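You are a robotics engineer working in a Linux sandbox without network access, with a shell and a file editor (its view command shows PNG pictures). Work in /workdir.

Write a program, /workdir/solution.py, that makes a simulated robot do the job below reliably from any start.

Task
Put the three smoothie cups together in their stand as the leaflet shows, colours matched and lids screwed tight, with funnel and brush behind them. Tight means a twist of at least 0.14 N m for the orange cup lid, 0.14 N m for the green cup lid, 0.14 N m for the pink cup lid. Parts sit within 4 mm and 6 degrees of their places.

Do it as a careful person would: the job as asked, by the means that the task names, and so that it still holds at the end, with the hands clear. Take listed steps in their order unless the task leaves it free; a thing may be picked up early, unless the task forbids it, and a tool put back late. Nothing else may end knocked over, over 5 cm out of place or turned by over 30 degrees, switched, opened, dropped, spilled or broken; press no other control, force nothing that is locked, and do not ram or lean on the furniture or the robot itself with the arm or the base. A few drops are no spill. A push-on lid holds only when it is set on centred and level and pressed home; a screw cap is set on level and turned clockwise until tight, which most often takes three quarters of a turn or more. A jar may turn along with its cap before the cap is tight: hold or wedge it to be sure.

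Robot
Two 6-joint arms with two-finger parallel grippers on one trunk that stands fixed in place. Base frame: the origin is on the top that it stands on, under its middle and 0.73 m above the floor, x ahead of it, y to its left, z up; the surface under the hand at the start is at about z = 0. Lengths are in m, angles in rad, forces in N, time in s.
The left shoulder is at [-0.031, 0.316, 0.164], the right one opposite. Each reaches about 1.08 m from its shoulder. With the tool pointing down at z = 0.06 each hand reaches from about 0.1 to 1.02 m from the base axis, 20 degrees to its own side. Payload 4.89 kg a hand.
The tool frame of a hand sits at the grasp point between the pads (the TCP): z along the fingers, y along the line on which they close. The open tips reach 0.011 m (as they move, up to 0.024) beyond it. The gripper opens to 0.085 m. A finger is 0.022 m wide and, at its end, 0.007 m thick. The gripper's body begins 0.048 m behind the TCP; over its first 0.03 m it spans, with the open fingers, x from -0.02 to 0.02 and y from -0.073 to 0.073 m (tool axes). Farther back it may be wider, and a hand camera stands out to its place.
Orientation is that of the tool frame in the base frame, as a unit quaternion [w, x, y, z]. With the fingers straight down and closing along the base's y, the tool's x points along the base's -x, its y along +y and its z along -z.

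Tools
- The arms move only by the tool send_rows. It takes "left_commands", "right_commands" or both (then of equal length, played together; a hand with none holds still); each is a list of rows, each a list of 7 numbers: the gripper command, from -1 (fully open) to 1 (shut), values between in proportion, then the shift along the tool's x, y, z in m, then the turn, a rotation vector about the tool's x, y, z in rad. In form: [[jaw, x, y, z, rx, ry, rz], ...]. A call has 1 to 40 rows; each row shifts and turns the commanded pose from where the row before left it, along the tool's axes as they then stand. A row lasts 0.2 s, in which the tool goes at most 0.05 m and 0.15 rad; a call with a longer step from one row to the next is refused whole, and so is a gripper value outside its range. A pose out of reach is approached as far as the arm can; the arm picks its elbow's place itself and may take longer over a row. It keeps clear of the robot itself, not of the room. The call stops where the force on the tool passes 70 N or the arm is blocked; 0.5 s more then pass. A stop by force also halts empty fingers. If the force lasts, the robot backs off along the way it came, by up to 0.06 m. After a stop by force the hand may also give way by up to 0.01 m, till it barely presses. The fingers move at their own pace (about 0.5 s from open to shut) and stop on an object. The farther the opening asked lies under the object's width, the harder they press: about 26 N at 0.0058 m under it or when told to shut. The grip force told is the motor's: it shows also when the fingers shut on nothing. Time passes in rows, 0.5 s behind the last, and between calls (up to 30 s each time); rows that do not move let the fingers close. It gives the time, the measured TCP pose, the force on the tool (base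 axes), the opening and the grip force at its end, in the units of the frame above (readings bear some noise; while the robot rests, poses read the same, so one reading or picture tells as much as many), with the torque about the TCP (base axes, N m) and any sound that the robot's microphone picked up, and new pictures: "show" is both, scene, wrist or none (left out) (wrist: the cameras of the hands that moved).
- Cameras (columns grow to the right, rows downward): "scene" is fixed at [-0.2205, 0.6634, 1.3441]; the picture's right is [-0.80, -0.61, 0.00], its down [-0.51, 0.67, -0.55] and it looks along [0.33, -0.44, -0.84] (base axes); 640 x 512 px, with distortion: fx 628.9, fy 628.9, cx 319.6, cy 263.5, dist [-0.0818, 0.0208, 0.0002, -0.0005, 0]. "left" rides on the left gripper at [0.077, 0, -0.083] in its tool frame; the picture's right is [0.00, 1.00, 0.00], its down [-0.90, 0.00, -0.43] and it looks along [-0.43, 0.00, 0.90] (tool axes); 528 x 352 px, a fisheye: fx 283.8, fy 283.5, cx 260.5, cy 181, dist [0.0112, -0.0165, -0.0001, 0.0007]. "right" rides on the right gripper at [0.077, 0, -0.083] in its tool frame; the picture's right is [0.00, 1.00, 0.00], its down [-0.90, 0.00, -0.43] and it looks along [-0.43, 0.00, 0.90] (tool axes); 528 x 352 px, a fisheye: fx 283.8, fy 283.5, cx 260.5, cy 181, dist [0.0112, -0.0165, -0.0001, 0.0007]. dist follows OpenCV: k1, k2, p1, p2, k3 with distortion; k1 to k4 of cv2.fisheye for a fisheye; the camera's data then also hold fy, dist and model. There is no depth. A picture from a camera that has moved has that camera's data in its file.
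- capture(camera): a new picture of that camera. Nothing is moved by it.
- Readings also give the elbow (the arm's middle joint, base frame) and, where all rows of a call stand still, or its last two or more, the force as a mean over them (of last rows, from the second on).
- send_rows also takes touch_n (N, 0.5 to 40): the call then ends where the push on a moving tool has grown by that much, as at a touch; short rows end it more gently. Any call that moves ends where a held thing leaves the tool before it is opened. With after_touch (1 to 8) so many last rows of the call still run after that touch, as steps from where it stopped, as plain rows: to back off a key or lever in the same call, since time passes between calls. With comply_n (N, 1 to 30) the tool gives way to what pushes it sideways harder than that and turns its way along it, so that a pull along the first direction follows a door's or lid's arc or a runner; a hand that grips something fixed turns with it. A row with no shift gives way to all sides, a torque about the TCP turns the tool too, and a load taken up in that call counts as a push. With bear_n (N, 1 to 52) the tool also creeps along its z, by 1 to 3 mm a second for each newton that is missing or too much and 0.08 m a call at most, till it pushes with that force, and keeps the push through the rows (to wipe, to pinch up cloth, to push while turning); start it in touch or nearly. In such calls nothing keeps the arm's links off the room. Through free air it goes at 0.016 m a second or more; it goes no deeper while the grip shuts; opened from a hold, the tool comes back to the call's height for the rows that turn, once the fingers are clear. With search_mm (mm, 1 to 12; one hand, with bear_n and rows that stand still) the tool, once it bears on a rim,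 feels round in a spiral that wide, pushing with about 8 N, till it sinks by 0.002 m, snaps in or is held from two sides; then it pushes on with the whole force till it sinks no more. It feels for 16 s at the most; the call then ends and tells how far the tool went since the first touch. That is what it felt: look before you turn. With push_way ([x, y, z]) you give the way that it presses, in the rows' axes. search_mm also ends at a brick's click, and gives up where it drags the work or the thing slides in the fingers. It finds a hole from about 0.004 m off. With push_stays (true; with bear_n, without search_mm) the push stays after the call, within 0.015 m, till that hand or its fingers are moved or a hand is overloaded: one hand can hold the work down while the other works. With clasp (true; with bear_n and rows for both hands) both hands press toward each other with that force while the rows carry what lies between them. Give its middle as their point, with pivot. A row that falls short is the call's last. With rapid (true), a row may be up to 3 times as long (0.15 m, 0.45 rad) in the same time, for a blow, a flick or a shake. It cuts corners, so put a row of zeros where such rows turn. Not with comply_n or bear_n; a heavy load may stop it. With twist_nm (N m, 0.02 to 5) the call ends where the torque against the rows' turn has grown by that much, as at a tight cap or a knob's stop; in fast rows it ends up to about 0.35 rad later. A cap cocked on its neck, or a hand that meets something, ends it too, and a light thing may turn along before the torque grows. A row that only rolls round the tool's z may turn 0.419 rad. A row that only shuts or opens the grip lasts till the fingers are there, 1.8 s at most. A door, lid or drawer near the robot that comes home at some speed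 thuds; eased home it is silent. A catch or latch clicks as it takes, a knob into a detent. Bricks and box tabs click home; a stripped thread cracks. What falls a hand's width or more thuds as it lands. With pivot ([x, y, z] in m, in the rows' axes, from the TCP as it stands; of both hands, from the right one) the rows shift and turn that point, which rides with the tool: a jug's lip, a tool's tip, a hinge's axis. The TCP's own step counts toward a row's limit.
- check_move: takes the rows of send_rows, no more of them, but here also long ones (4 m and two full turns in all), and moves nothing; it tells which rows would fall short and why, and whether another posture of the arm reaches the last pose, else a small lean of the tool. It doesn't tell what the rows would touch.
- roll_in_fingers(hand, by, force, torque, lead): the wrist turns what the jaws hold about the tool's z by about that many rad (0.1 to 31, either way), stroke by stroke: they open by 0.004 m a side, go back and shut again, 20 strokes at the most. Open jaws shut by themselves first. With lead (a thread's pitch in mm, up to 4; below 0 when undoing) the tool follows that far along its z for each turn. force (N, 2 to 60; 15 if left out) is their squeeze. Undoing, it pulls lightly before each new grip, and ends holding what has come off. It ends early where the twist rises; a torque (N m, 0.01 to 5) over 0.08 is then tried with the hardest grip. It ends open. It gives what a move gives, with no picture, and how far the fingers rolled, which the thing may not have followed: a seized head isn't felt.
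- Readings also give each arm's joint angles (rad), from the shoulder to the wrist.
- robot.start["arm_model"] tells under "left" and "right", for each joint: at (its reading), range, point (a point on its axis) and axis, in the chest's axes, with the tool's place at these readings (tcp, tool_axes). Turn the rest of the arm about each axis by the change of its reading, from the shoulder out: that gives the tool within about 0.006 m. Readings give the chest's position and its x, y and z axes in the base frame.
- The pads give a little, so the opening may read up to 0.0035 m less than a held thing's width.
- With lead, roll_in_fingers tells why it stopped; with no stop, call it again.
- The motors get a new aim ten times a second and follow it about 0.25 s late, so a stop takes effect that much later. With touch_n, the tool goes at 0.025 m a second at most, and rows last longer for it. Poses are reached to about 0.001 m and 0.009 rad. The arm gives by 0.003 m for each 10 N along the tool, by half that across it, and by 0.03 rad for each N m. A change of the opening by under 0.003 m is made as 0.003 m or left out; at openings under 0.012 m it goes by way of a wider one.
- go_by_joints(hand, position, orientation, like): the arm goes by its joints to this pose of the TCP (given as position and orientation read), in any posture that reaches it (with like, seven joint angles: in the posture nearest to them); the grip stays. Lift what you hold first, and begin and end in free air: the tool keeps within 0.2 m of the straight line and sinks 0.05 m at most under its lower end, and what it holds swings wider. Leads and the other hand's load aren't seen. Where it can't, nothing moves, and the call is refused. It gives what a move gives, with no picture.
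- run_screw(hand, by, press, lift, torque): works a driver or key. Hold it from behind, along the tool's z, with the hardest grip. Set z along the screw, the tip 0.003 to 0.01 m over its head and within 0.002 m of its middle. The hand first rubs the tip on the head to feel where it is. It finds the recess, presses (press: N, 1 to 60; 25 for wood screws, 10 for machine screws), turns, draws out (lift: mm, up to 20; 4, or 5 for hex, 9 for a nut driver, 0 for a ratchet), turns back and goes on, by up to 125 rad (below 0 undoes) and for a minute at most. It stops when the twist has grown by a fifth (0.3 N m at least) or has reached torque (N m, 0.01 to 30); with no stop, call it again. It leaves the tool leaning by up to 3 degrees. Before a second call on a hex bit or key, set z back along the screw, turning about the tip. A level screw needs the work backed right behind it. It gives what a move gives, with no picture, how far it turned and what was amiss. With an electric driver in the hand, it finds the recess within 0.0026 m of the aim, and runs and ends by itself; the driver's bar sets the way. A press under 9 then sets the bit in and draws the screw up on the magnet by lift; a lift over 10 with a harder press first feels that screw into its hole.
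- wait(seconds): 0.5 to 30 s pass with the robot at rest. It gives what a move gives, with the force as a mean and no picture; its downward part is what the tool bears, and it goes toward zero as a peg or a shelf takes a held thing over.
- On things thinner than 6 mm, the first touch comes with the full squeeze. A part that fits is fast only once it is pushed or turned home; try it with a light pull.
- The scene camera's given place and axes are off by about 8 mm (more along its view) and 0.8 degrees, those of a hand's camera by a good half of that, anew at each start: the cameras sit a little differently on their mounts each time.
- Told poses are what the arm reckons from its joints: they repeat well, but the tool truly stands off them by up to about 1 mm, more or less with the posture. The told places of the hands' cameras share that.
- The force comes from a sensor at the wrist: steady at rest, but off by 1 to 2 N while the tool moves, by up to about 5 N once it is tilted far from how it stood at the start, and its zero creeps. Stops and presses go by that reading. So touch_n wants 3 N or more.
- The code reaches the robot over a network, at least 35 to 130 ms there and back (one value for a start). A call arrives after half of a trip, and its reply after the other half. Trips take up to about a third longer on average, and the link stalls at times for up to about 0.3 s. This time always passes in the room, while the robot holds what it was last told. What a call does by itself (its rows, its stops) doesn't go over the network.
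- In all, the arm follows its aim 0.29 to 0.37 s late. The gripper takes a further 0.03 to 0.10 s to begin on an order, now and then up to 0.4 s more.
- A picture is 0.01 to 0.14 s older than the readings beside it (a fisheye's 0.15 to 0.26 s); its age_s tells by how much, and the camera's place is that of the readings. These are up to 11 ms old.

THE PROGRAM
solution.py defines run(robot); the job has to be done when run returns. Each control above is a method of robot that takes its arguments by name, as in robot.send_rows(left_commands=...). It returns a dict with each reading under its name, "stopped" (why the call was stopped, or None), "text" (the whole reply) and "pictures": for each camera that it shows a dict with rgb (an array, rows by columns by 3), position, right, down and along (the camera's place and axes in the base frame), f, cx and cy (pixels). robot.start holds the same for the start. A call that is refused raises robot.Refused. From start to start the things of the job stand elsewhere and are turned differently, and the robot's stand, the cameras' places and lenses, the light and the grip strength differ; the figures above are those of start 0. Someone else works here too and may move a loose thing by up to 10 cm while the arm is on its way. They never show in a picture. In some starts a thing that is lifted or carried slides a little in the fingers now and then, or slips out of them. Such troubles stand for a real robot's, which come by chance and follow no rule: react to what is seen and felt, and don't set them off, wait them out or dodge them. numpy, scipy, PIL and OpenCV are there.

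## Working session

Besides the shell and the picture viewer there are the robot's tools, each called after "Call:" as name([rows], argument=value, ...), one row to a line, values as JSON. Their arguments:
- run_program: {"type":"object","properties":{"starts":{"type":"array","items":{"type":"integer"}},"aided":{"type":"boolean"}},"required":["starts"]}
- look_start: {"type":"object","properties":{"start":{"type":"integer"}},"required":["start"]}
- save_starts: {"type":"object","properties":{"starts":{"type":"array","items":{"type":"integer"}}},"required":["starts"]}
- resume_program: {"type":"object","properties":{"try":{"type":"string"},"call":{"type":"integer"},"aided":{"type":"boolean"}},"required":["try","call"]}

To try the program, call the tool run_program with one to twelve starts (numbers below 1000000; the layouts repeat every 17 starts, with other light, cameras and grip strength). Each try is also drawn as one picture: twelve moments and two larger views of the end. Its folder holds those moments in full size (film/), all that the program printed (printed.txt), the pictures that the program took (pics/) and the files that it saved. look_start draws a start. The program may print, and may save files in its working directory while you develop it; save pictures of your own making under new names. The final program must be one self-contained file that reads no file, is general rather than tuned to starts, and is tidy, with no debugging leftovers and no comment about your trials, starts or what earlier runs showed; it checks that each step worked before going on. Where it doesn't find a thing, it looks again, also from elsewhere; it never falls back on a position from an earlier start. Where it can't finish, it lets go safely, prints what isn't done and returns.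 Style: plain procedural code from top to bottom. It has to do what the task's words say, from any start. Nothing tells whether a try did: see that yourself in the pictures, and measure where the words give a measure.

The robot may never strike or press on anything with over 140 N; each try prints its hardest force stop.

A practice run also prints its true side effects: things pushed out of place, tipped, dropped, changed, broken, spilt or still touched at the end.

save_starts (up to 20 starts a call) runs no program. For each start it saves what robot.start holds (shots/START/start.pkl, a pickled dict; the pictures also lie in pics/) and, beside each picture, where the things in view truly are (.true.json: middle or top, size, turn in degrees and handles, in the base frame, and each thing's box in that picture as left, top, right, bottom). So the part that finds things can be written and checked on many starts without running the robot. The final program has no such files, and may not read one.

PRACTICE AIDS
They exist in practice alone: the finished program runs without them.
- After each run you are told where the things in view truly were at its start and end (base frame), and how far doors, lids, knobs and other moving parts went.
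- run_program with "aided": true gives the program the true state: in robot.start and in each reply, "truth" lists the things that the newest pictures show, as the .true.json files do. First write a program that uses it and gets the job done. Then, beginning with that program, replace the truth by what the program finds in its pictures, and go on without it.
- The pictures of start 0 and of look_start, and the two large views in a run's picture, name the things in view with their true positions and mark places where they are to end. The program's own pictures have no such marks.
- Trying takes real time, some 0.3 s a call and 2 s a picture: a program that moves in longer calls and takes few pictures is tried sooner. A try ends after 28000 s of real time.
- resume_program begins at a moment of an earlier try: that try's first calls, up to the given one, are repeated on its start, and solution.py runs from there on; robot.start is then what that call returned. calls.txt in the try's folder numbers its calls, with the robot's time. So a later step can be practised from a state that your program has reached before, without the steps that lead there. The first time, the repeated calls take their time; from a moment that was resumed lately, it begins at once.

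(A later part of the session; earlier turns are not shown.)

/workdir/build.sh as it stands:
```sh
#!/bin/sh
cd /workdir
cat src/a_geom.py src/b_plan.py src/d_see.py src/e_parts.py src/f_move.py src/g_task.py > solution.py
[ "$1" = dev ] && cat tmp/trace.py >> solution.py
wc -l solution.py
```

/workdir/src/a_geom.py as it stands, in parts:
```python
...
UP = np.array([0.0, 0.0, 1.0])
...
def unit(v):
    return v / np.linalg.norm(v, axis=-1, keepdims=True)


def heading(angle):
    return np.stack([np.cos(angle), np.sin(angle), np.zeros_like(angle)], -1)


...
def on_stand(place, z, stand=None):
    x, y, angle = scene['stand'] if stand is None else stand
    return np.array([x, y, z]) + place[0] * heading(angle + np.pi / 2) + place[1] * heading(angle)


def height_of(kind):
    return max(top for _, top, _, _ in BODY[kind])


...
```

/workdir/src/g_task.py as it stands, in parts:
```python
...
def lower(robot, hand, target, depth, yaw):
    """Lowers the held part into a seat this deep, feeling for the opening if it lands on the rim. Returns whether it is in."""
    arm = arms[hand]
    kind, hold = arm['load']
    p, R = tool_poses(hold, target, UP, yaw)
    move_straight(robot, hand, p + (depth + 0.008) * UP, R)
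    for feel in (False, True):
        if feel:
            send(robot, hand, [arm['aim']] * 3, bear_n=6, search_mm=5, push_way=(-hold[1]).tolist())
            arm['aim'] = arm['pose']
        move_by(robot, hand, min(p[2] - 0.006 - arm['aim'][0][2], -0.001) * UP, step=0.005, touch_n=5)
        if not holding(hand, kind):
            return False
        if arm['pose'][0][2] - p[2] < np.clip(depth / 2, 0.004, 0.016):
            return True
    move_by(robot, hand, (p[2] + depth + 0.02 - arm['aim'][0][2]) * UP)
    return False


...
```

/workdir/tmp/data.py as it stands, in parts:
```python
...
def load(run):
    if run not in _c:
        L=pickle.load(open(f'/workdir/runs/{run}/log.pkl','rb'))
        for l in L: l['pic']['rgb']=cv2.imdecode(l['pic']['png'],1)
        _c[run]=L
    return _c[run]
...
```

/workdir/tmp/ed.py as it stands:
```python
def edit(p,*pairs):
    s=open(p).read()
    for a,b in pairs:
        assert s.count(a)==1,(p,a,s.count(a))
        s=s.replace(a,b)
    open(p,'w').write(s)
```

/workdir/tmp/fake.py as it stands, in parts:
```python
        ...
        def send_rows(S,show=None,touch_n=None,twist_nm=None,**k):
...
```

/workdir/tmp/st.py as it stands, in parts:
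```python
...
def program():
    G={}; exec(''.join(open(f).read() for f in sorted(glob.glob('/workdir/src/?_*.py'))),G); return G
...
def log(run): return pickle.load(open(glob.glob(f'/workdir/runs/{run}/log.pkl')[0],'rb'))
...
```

```bash
cd /workdir && export OMP_NUM_THREADS=1 && cat > tmp/t_bias.py <<'E'
import sys,glob,pickle,collections; sys.path.insert(0,'/workdir/tmp')
import st, numpy as np
G=st.program(); globals().update({k:v for k,v in G.items() if k!='run'})
S=collections.defaultdict(list); geo=collections.defaultdict(list)
for f in sorted(glob.glob('runs/02[0257]_*/log.pkl')):
    L=pickle.load(open(f,'rb')); r=f.split('/')[1]
    for n,e in enumerate(L):
        if not e['load'] or not e['tag'].split('/')[-1].startswith('put_in_seat') or not e['truth']: continue
        kind,(hf,ha)=e['load']; name=e['tag'].split('/')[-1][12:]
        p,R=e['pose']; axis=R@ha; c=p+R@hf+axis*height_of(kind)/2
        T=[t for t in e['truth'] if kind in t['name'].split()[-1] and np.linalg.norm(np.array(t['centre'])-c)<0.02]
        s=[t for t in e['truth'] if 'stand' in t['name']]
        if not T or not s: continue
        th=e['things'][name]
        if th['onto']: continue
        true_seat=on_stand(th['place'],0,(*s[0]['centre'][:2],e['scene']['stand'][2])); seat=on_stand(th['place'],0,e['scene']['stand'])
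        ahead=unit(np.cross(R[:,1],UP)); side=np.cross(UP,ahead); d1=np.array(T[0]['centre'])-c; d2=true_seat-seat
        pitch=round(np.arctan2(-ha[0],-ha[2])/0.15)*0.15
        S[kind,e['hand'],round(pitch,2)].append([d1@ahead,d1@side,d1[2],d2@ahead,d2@side,T[0].get('tilt',0)/1000])
    e=L[-1]
    if e['truth']:
        s=[t for t in e['truth'] if 'stand' in t['name']]
        for t in e['truth']:
            if s and t['name'] in ('straw brush','filling funnel','green smoothie cup'):
                a=e['scene']['stand'][2]; d=np.array(t['centre'])-s[0]['centre']
                if np.linalg.norm(d[:2])<0.08: geo[t['name']].append([d@heading(a+np.pi/2),d@heading(a)])
for k,v in sorted(S.items()):
    v=np.array(v)*1000; print(k,len(v),'part err',v.mean(0)[:3].round(1),'seat err',v.mean(0)[3:5].round(1),'rel',(v[:,:2]-v[:,3:5]).mean(0).round(1),'sd',(v[:,:2]-v[:,3:5]).std(0).round(1),'tilt',v[:,5].mean().round(1))
for k,v in geo.items(): print(k,len(v),(np.mean(v,0)*1000).round(2),(np.std(v,0)*1000).round(2))
E
python tmp/t_bias.py; grep -h -c "search_mm" runs/02[0257]_*/trace.txt | sort | uniq -c; for f in runs/02[0257]_*/trace.txt; do awk '/^(seat|move)_part [a-z]/{n=$2" "$3} /plan_transfer/{split($0,a,"-> "); w=a[2]} /search_mm/{print n, w}' $f; done | sed 's/,[0-9.]*,[0-9.]*),M.*//' | sort | uniq -c
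```

```text
('brush', 'right', -0.75) 7 part err [-0.7 -0.7 -0.1] seat err [-0.3  0.2] rel [-0.5 -0.9] sd [0.8 1.1] tilt 0.4
('brush', 'right', -0.6) 24 part err [-0.5 -0.1  0.1] seat err [-0.   0.1] rel [-0.4 -0.2] sd [0.6 0.5] tilt 0.1
('brush', 'right', -0.45) 15 part err [-0.2 -0.1  0.1] seat err [-0.   0.1] rel [-0.2 -0.2] sd [0.6 0.7] tilt 0.2
('brush', 'right', 0.45) 1 part err [-0.3 -1.1 -1.6] seat err [-0.2 -0.3] rel [-0.1 -0.8] sd [0. 0.] tilt 1.0
('cup', 'left', 0.0) 138 part err [-0.6 -0.3  0.2] seat err [0.3 0. ] rel [-0.8 -0.3] sd [0.8 0.6] tilt 0.2
('funnel', 'left', -0.75) 1 part err [-1.4 -0.2  0.7] seat err [0.3 0.5] rel [-1.8 -0.7] sd [0. 0.] tilt 5.0
('funnel', 'left', -0.6) 1 part err [ 0.2 -0.8  0.3] seat err [-0.1 -1.3] rel [0.3 0.4] sd [0. 0.] tilt 0.0
('funnel', 'left', -0.45) 2 part err [ 0.2 -0.6  0. ] seat err [-0.  -0.5] rel [ 0.2 -0.1] sd [0.4 0.3] tilt 0.5
('funnel', 'left', -0.3) 25 part err [-0.5 -0.3  0.2] seat err [-0.1 -0.1] rel [-0.4 -0.2] sd [0.6 0.5] tilt 0.2
('funnel', 'left', -0.15) 9 part err [-0.6 -0.4  0.1] seat err [-0.  -0.3] rel [-0.5 -0.1] sd [0.5 0.5] tilt 0.6
('funnel', 'left', 0.0) 8 part err [-0.3 -0.3 -0. ] seat err [ 0.4 -0.1] rel [-0.7 -0.2] sd [0.6 0.2] tilt 0.4
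('funnel', 'left', 0.15) 1 part err [ 1.4 -0.2 -0.2] seat err [ 0.8 -0.3] rel [0.7 0.1] sd [0. 0.] tilt 0.0
('funnel', 'left', 0.3) 1 part err [-1.3  0.1 -0.6] seat err [ 0.2 -0.4] rel [-1.5  0.5] sd [0. 0.] tilt 0.0
green smoothie cup 46 [  0.75 -16.34] [0.7  0.58]
filling funnel 48 [45.16 52.79] [0.48 0.63]
straw brush 47 [-44.97  52.94] [0.64 0.51]
     41 0
      6 1
      1 2
      6 brush  ((right,-0.600
      1 pink cup ((left,0
      1 third grid ((left,-0.600
```

```bash
cd /workdir && cat > solution.py <<'E'
import numpy as np
def run(robot):
    print(robot.start['right_position'])
    r = robot.send_rows(right_commands=[[1,0,0,0,0,0,0]]*3, bear_n=6, search_mm=2.5, push_way=[-0.5561,-0.0015,0.8311])
    print(r['text'])
E
sed -n '73,77p' runs/027_start118/calls.txt
```

```text
73 154.0 s capture
74 155.4 s send_rows
75 156.9 s send_rows
76 177.8 s send_rows
77 178.9 s send_rows
```

Call:
resume_program(try="027_start118", call=75)

```text
start 118: the program ran to its end; ended at 178 s after 1 calls; force stops 0; side effects: cups brush is still touched; picture: runs/028_start118/film.png
truly, at the start (base frame, m): smoothie cup stand middle [0.225, 0.11, 0.026], turned -96.0 degrees; orange smoothie cup middle [0.362, 0.438, 0.063], turned -91.0 degrees; mixing grid middle [0.275, 0.502, 0.021], turned 86.0 degrees; orange smoothie straw middle [0.19, -0.116, 0.091], turned -94.0 degrees; green smoothie cup middle [0.361, 0.338, 0.063], turned -91.0 degrees; mixing grid middle [0.198, 0.485, 0.021], turned -91.0 degrees; green smoothie straw middle [0.179, -0.256, 0.091], turned -94.0 degrees; pink smoothie cup middle [0.364, 0.538, 0.063], turned -91.0 degrees; mixing grid middle [0.259, 0.403, 0.021], turned -179.0 degrees; pink smoothie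 straw middle [0.185, -0.186, 0.091], turned -94.0 degrees; filling funnel middle [0.233, 0.322, 0.032], turned 118.0 degrees; straw brush middle [0.174, -0.325, 0.082], turned -94.0 degrees; orange cup lid middle [0.279, -0.333, 0.024], turned -94.0 degrees; green cup lid middle [0.295, -0.124, 0.024], turned -94.0 degrees; pink cup lid middle [0.336, -0.233, 0.024], turned -94.0 degrees; smoothie cup parts tray middle [0.287, 0.439, 0.005], turned -91.0 degrees
truly, at the end (base frame, m): smoothie cup stand middle [0.226, 0.107, 0.026], turned -96.0 degrees; orange smoothie cup middle [0.362, 0.438, 0.063], turned -91.0 degrees; mixing grid middle [0.275, 0.502, 0.021], turned 86.0 degrees; orange smoothie straw middle [0.19, -0.116, 0.091], turned -94.0 degrees; green smoothie cup middle [0.361, 0.338, 0.063], turned -91.0 degrees; mixing grid middle [0.198, 0.485, 0.021], turned -91.0 degrees; green smoothie straw middle [0.179, -0.256, 0.091], turned -94.0 degrees; pink smoothie cup middle [0.364, 0.538, 0.063], turned -91.0 degrees; mixing grid middle [0.259, 0.403, 0.021], turned -179.0 degrees; pink smoothie straw middle [0.185, -0.186, 0.091], turned -94.0 degrees; filling funnel middle [0.283, 0.147, 0.042], turned 117.0 degrees; straw brush middle [0.275, 0.057, 0.092], turned -57.0 degrees; orange cup lid middle [0.279, -0.333, 0.024], turned -94.0 degrees; green cup lid middle [0.295, -0.124, 0.024], turned -94.0 degrees; pink cup lid middle [0.336, -0.233, 0.024], turned -94.0 degrees; smoothie cup leaflet middle [0.555, 0.14, 0.133], turned -87.0 degrees
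[0.279, 0.0646, 0.1325]
clock: 178.0
left_position: [0.5239, 0.3547, 0.3526]
left_orientation: [-0.001, -0.062, 0.998, 0.003]
left_force: [0.4, -0.3, 1.0]
left_mean force: [0.17, -0.25, 0.96]
left_ft_torque: [0.04, 0.05, 0.0]
left_finger_gap: 0.07
left_grip_force: 0.1
left_joint angles: [-0.148, -0.099, 0.0, 1.651, 1.548, 1.576, -0.023]
left_elbow: [0.0189, 0.407, 0.587]
right_position: [0.2797, 0.0618, 0.0988]
right_orientation: [-0.268, -0.37, 0.882, -0.114]
right_force: [-0.4, 0.5, 2.4]
right_mean force: [0.94, -0.59, 4.26]
right_ft_torque: [0.15, 0.02, -0.12]
right_finger_gap: 0.0116
right_grip_force: 21.0
right_joint angles: [0.869, 0.52, 0.0, 1.518, 1.45, 1.532, 0.063]
right_elbow: [0.1909, -0.2538, 0.5328]
right joints allow a turn about the tool's z of: [2.967, -2.967]
the right tool went since the first touch: [0.0009, -0.0035, -0.0007]
chest position: [0.0, -0.0, 0.1638]
chest axes: [[1.0, 0.0, 0.0], [0.0, 1.0, 0.0], [0.0, 0.0, 1.0]]
```

```bash
cd /workdir && cat > solution.py <<'E'
import numpy as np
def run(robot):
    print(robot.start['right_position'], robot.start['clock'])
    r = robot.send_rows(right_commands=[[1,0,0,0,0,0,0]]*2, bear_n=6, push_way=[-0.5561,-0.0015,0.8311])
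    print(r['clock'], r['right_position'], r['right_force'], r['stopped'])
E
```

```text
(no output)
```

Call:
resume_program(try="027_start118", call=75)

```text
start 118: the program ran to its end; ended at 158 s after 1 calls; force stops 0; side effects: cups brush is still touched; picture: runs/029_start118/film.png
truly, at the start (base frame, m): smoothie cup stand middle [0.225, 0.11, 0.026], turned -96.0 degrees; orange smoothie cup middle [0.362, 0.438, 0.063], turned -91.0 degrees; mixing grid middle [0.275, 0.502, 0.021], turned 86.0 degrees; orange smoothie straw middle [0.19, -0.116, 0.091], turned -94.0 degrees; green smoothie cup middle [0.361, 0.338, 0.063], turned -91.0 degrees; mixing grid middle [0.198, 0.485, 0.021], turned -91.0 degrees; green smoothie straw middle [0.179, -0.256, 0.091], turned -94.0 degrees; pink smoothie cup middle [0.364, 0.538, 0.063], turned -91.0 degrees; mixing grid middle [0.259, 0.403, 0.021], turned -179.0 degrees; pink smoothie straw middle [0.185, -0.186, 0.091], turned -94.0 degrees; filling funnel middle [0.233, 0.322, 0.032], turned 118.0 degrees; straw brush middle [0.174, -0.325, 0.082], turned -94.0 degrees; orange cup lid middle [0.279, -0.333, 0.024], turned -94.0 degrees; green cup lid middle [0.295, -0.124, 0.024], turned -94.0 degrees; pink cup lid middle [0.336, -0.233, 0.024], turned -94.0 degrees; smoothie cup parts tray middle [0.287, 0.439, 0.005], turned -91.0 degrees
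truly, at the end (base frame, m): smoothie cup stand middle [0.225, 0.11, 0.026], turned -96.0 degrees; orange smoothie cup middle [0.362, 0.438, 0.063], turned -91.0 degrees; mixing grid middle [0.275, 0.502, 0.021], turned 86.0 degrees; orange smoothie straw middle [0.19, -0.116, 0.091], turned -94.0 degrees; green smoothie cup middle [0.361, 0.338, 0.063], turned -91.0 degrees; mixing grid middle [0.198, 0.485, 0.021], turned -91.0 degrees; green smoothie straw middle [0.179, -0.256, 0.091], turned -94.0 degrees; pink smoothie cup middle [0.364, 0.538, 0.063], turned -91.0 degrees; mixing grid middle [0.259, 0.403, 0.021], turned -179.0 degrees; pink smoothie straw middle [0.185, -0.186, 0.091], turned -94.0 degrees; filling funnel middle [0.282, 0.149, 0.042], turned 116.0 degrees; straw brush middle [0.274, 0.06, 0.121], turned -64.0 degrees; orange cup lid middle [0.279, -0.333, 0.024], turned -94.0 degrees; green cup lid middle [0.295, -0.124, 0.024], turned -94.0 degrees; pink cup lid middle [0.336, -0.233, 0.024], turned -94.0 degrees; smoothie cup leaflet middle [0.555, 0.14, 0.133], turned -87.0 degrees
[0.279, 0.0646, 0.1325] 156.9
158.0 [0.2789, 0.0654, 0.1283] [0.9, -1.4, -0.7] None
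```

```bash
cd /workdir && export OMP_NUM_THREADS=1 && python - <<'E'
import sys; sys.path.insert(0,'tmp')
from ed import edit
edit('src/g_task.py',("for feel in (False, True):","for feel in (False, False, True):"),
('''    """Lowers the held part into a seat this deep, feeling for the opening if it lands on the rim. Returns whether it is in."""''',
 '''    """Lowers the held part into a seat this deep, feeling for the opening if it stays on the rim. Returns whether it is in."""'''))
E
grep -n -B12 -A6 "search_mm" runs/025_start101/trace.txt | grep "#\|lower\|carried" | cut -c1-200; grep -n -B3 -A3 "#366 " runs/027_start26/trace.txt | cut -c1-200; grep -n -B3 -A3 "#212 " runs/027_start118/trace.txt | cut -c1-200; grep -n -B8 -A22 "#404 " runs/027_start123/trace.txt | cut -c1-200
```

```text
398-      #85 t190 l x6  at [0.1999, 0.0182, 0.1716] err [-0.2, -0.2, 0.0] F [0.0, 0.2, -0.1] gap 0.0653  
400-    #86 t192 l x2  at [0.1999, 0.0184, 0.1716] err [-0.2, -0.0, 0.0] F [0.0, 0.3, 0.0] gap 0.0653  
406-    carried_hold (view22,view23) cup ([-0.0002 0.0008 0.1106],[-0.0005 -0.0005 -1.0000]) -> ([-0.0001 0.0008 0.1106],[-0.0013 -0.0005 -1.0000])  0.5s
407-    lower left [0.2005 0.0189 0.0150] 0.026 5.760
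408-      #88 t194 l x1  at [0.2, 0.0184, 0.16] err [0.1, 0.1, 0.4] F [-0.1, -0.3, -0.4] gap 0.0653  
409-      #89 t196 l x9 touch_n at [0.201, 0.0181, 0.1434] err [1.1, -0.2, 23.8] F [0.5, -0.1, -0.4] gap 0.0653 stopped in row 6 (left hand): the force on the tool changed by as much as was asked; the
410:      #90 t200 l x3 bear_n,search_mm,push_way at [0.202, 0.0186, 0.1206] err [1.0, 0.5, -22.8] F [0.3, 0.4, 1.1] gap 0.0653 stopped in row 3 (left hand): it sank and bears again, or is held from t
411-      #91 t201 l x1 touch_n at [0.2021, 0.0186, 0.1206] err [0.1, 0.0, 1.0] F [0.2, 0.7, 3.1] gap 0.0653  
412-    lower  -> True  0.0s
414-  #92 t203 l x2  at [0.2022, 0.0186, 0.1193] err [0.2, 0.0, -0.3] F [0.1, -0.1, 0.3] gap 0.0784  
415-  #93 t204 l x3  at [0.202, 0.0187, 0.1724] err [0.0, 0.1, -0.2] F [-0.1, -0.2, -0.1] gap 0.0784  
416-  #94 t205 l x2  at [0.202, 0.0187, 0.1722] err [0.0, 0.1, -0.4] F [0.0, -0.1, -0.3] gap 0.0784  
740-    carried_hold (view50,view51) grid ([-0.0168 0.0007 0.0377],[0.5744 0.0023 -0.8186]) -> ([-0.0169 0.0007 0.0377],[0.5761 0.0023 -0.8174])  0.2s
741-    lower left [0.1970 0.0176 0.1070] 0.023 5.498
742-      #199 t370 l x1  at [0.2022, 0.0112, 0.1788] err [0.1, -0.3, 0.3] F [-0.3, 0.0, -0.1] gap 0.0221  
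743-      #200 t372 l x8 touch_n at [0.2029, 0.0109, 0.1646] err [0.8, -0.6, 23.1] F [-0.4, -0.2, 0.0] gap 0.0221 stopped in row 5 (left hand): the force on the tool changed by as much as was asked; t
744:      #201 t381 l x3 bear_n,search_mm,push_way at [0.2055, 0.0116, 0.1419] err [2.6, 0.7, -22.7] F [-0.2, 0.5, 0.7] gap 0.0221 stopped in row 3 (left hand): it sank and bears again, or is held fro
745-      #202 t382 l x1 touch_n at [0.2057, 0.0116, 0.1418] err [0.2, 0.0, 0.9] F [0.0, 0.8, 3.3] gap 0.0221  
746-    lower  -> True  0.0s
748-  #203 t383 l x2  at [0.2057, 0.0116, 0.1415] err [0.2, 0.0, 0.6] F [0.0, -0.1, 1.9] gap 0.0285  
749-  #204 t384 l x2  at [0.2056, 0.0118, 0.1893] err [0.1, 0.2, 0.4] F [-0.6, -0.2, -0.3] gap 0.0301  
750-  #205 t386 l x2  at [0.2057, 0.0117, 0.1891] err [0.2, 0.1, 0.2] F [-0.4, -0.1, -0.3] gap 0.0301  
952-screw_lid  -> True  1.1s
953-seat_part orange straw
954-  plan_transfer orange straw [0.2409 0.2246 0.0210] 0.135 () -> ((right,0,0.785,1.047),M)  1.3s
955:  #366 t659 l x26  at [0.0906, 0.8917, 0.3534] err [2.2, 3.4, 0.4] F [-0.8, -0.3, -0.6] gap 0.0304  
956-  take orange straw right 0 0.785
957-    travel right [0.8347 -0.4095 2.1854 1.7760 1.5708 0.0493]
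958-      #367 t661 r x10  at [0.1721, -0.0967, 0.2324] err [0.2, 0.1, 0.4] F [0.4, -0.1, -0.1] gap 0.0328  
600-  put_in_seat orange lid right 1.047
601-    view_seat orange lid right 1.047
602-      travel right [1.0249 0.6363 0.8982 1.2373 1.5773 -0.0214]
603:        #212 t399 r x30  at [0.2959, 0.2215, 0.2556] err [1.7, 1.0, -3.6] F [0.1, -0.7, -0.5] gap 0.0436  
604-      travel  -> True  0.0s
605-      #213 t400 r x2  at [0.2958, 0.2214, 0.2555] err [-0.1, -0.1, -0.1] F [0.0, -0.6, -0.5] gap 0.0436  
606-      VIEW 54
1056-    find_part (view89) pink straw [0.2176 -0.0825 0.0050] 0.012 -> (0.677,[0.2170 -0.0823 0.0050])  0.1s
1057-      fit holder share 0.60 moved [0.2 0.2 0. ]
1058-    fit_holder (view89) pink straw -> [0.2172 -0.0820 0.0050]  0.0s
1059-    #400 t686 r x1  at [0.2175, -0.0121, 0.2317] err [0.0, 0.5, -0.3] F [1.1, 0.6, 1.1] gap 0.0329  
1060-    #401 t690 r x12 touch_n at [0.2175, -0.0121, 0.1734] err [0.0, 0.5, 0.4] F [0.9, 0.8, -0.3] gap 0.0329  
1061-    #402 t691 r x2  at [0.2175, -0.0121, 0.1735] err [0.0, 0.5, 0.5] F [0.8, 1.0, 0.6] gap 0.0104  
1062-    VIEW 90
1063-    fit_held (view90) straw ([0.0006 -0.0004 0.1685],[-0.0016 0.0007 -1.0000]) (0,0,0,0.025,0.025,0) 0 ((0.217,-0.013,0.005,0.000,0.000,1.000,0.045),(0.217,-0.013,0.005,0.000,0.000,1.000,0.003),(
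1064:    #404 t693 r x3  at [0.2171, -0.0122, 0.233] err [-0.4, -0.1, -0.5] F [0.9, 0.0, -1.1] gap 0.0000 stopped in row 3 (right hand): the held thing left the tool; the commanded pose is now the 
1065-    #405 t694 r x2  at [0.2172, -0.0121, 0.2331] err [0.1, 0.1, 0.1] F [1.0, 0.1, -0.9] gap 0.0329  
1066-    #406 t696 r x3  at [0.2171, -0.0122, 0.2919] err [0.0, 0.0, -0.1] F [0.9, 0.3, -0.1] gap 0.0329  
1067-    #407 t697 r x2  at [0.2172, -0.0121, 0.2918] err [0.1, 0.1, -0.2] F [0.8, 0.4, 0.1] gap 0.0329  
1068-    VIEW 91
1069-    find_again orange straw [0.2175 -0.0126 0.0050] view91
1070-      look_for (orange straw) [0.2175 -0.0126 0.0050] (view91) 0.130
1071-        find_part (view91) orange straw [0.2175 -0.0126 0.0050] 0.130 -> (0.667,[0.2171 -0.0118 0.0050])  0.1s
1072-          fit holder share 0.72 moved [ 0.8 -0.6  0. ]
1073-        fit_holder (view91) orange straw -> [0.2178 -0.0124 0.0050]  0.0s
1074-      look_for  -> True  0.2s
1075-    find_again  -> True  0.2s
1076-  take  -> False  0.6s
1077-  plan_transfer orange straw [0.2541 0.3032 0.0210] 0.135 ((right,0,0.785)) -> ((right,0,1.047,1.309),M)  0.5s
1078-  take orange straw right 0 1.047
1079-    travel right [0.8901 -0.1414 1.9989 1.8575 1.5708 -0.1571]
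1080-      #409 t699 r x3  at [0.2181, -0.013, 0.2329] err [0.3, -0.6, 0.9] F [0.9, 0.3, 0.0] gap 0.0329  
1081-    travel  -> True  0.0s
1082-    #410 t700 r x2  at [0.218, -0.0128, 0.2322] err [0.2, -0.4, 0.2] F [1.2, 0.6, -0.2] gap 0.0329  
1083-    VIEW 92
1084-    find_part (view92) orange straw [0.2178 -0.0124 0.0050] 0.012 -> (0.688,[0.2184 -0.0097 0.0000])  0.1s
1085-      fit holder share 0.68 moved [-0.7 -2.7  0. ]
1086-    fit_holder (view92) orange straw -> [0.2177 -0.0124 0.0050]  0.0s
```

View /workdir/runs/027_start118/film.png

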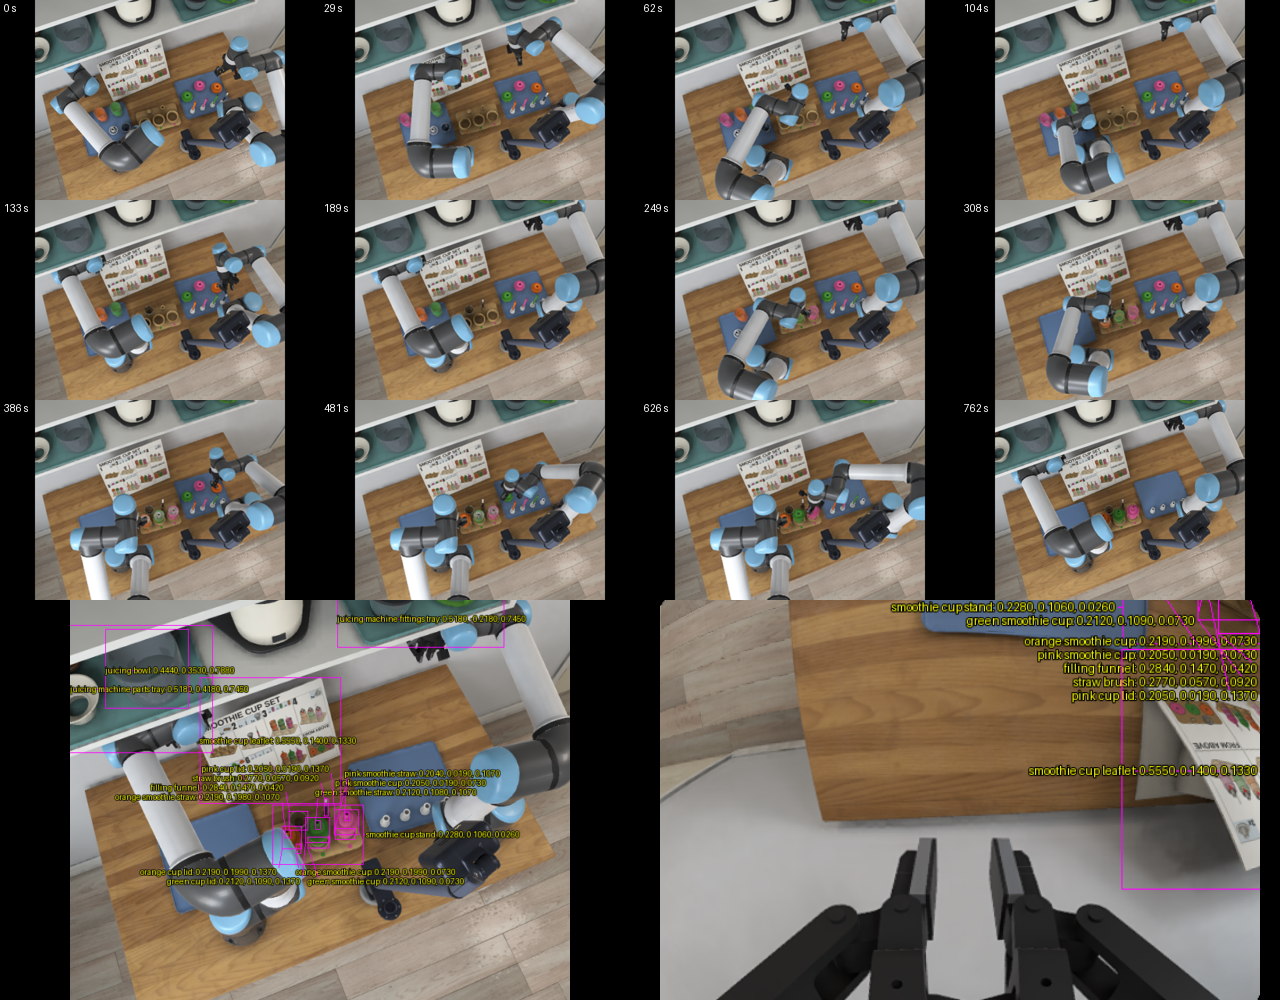

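```bash
cd /workdir && cat > tmp/t_slip.py <<'E'
import glob,re
n=0
for f in sorted(glob.glob('runs/0[12]*/trace.txt')):
    L=open(f).read().split('\n'); name=None; n+=len(L)>600
    for i,l in enumerate(L):
        m=re.match(r'\s*take (\w+ ?\w*) (left|right)',l)
        if m: name=m[1]
        if 'held thing left' in l:
            after=[re.search(r'(find_part|find_lying_cup).*-> \(([\d.]+),\[(.*?)\]',k) for k in L[i:i+14]]; after=[a for a in after if a]
            print(f.split('/')[1],name,re.search(r'x\d+ \w* *at \[.*?\]',l)[0],re.search(r'row \d+',l)[0],'thud' in l, after[-1].groups() if after else '')
print(n)
E
python tmp/t_slip.py
```

```text
019_start29 orange lid x27  at [0.3462, -0.2602, 0.1984] row 5 False ('find_part', '0.836', '0.3464 -0.2593 0.0050')
020_start30 green cup x13  at [0.3857, 0.2601, 0.2935] row 8 True ('find_part', '0.440', '0.4035 0.3625 0.0050')
020_start32 orange lid x26  at [0.3303, -0.2409, 0.248] row 6 True ('find_part', '0.863', '0.3490 -0.2363 0.0000')
020_start33 second grid x20  at [0.2871, 0.5156, 0.1649] row 4 False ('find_part', '0.691', '0.2778 0.5059 0.0050')
020_start44 funnel x10  at [0.2662, 0.3179, 0.1866] row 4 False ('find_part', '0.587', '0.2482 0.3229 0.0050')
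020_start44 second grid x22  at [0.3235, 0.5416, 0.1706] row 4 False ('find_part', '0.753', '0.3173 0.5343 0.0050')
020_start44 second grid x22  at [0.3739, 0.4294, 0.2686] row 11 True ('find_part', '0.753', '0.3573 0.4742 0.0050')
020_start48 green lid x13  at [0.3343, -0.0334, 0.0834] row 1 False ('find_part', '0.810', '0.3331 -0.0343 0.0050')
020_start53 orange cup x11  at [0.2373, 0.167, 0.3238] row 11 True ('find_part', '0.074', '0.3563 0.1900 0.0000')
022_start104 orange cup x11  at [0.3814, 0.283, 0.2781] row 5 True ('find_lying_cup', '0.766', '0.4058 0.3187 0.0359')
022_start53 funnel x7  at [0.3062, 0.156, 0.197] row 5 False ('find_part', '0.459', '0.3126 0.1847 0.0050')
022_start53 funnel x2  at [0.314, 0.1842, 0.0926] row 2 False ('find_part', '0.514', '0.3130 0.1833 0.0050')
025_start111 funnel x10  at [0.2399, 0.3399, 0.261] row 6 True ('find_part', '0.638', '0.2346 0.3566 0.0050')
025_start116 green cup x18  at [0.3746, 0.3693, 0.2895] row 8 True ('find_lying_cup', '0.741', '0.3767 0.4312 0.0356')
025_start44 green cup x12  at [0.4039, 0.2948, 0.2791] row 5 True ('find_lying_cup', '0.645', '0.3587 0.2420 0.0347')
025_start44 orange straw x3  at [0.2193, -0.1238, 0.2329] row 3 False ('find_part', '0.669', '0.2207 -0.1236 0.0050')
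026_start53 orange cup x21  at [0.4263, 0.2503, 0.1873] row 5 False ('find_lying_cup', '0.699', '0.3865 0.2114 0.0355')
027_start123 orange straw x3  at [0.2171, -0.0122, 0.233] row 3 False ('find_part', '0.667', '0.2171 -0.0118 0.0050')
027_start124 pink cup x22  at [0.3558, 0.5162, 0.2645] row 4 False ('find_part', '0.518', '0.3612 0.5173 0.0050')
57
```

```bash
cd /workdir && ./build.sh dev
```

```text
1633 solution.py
```

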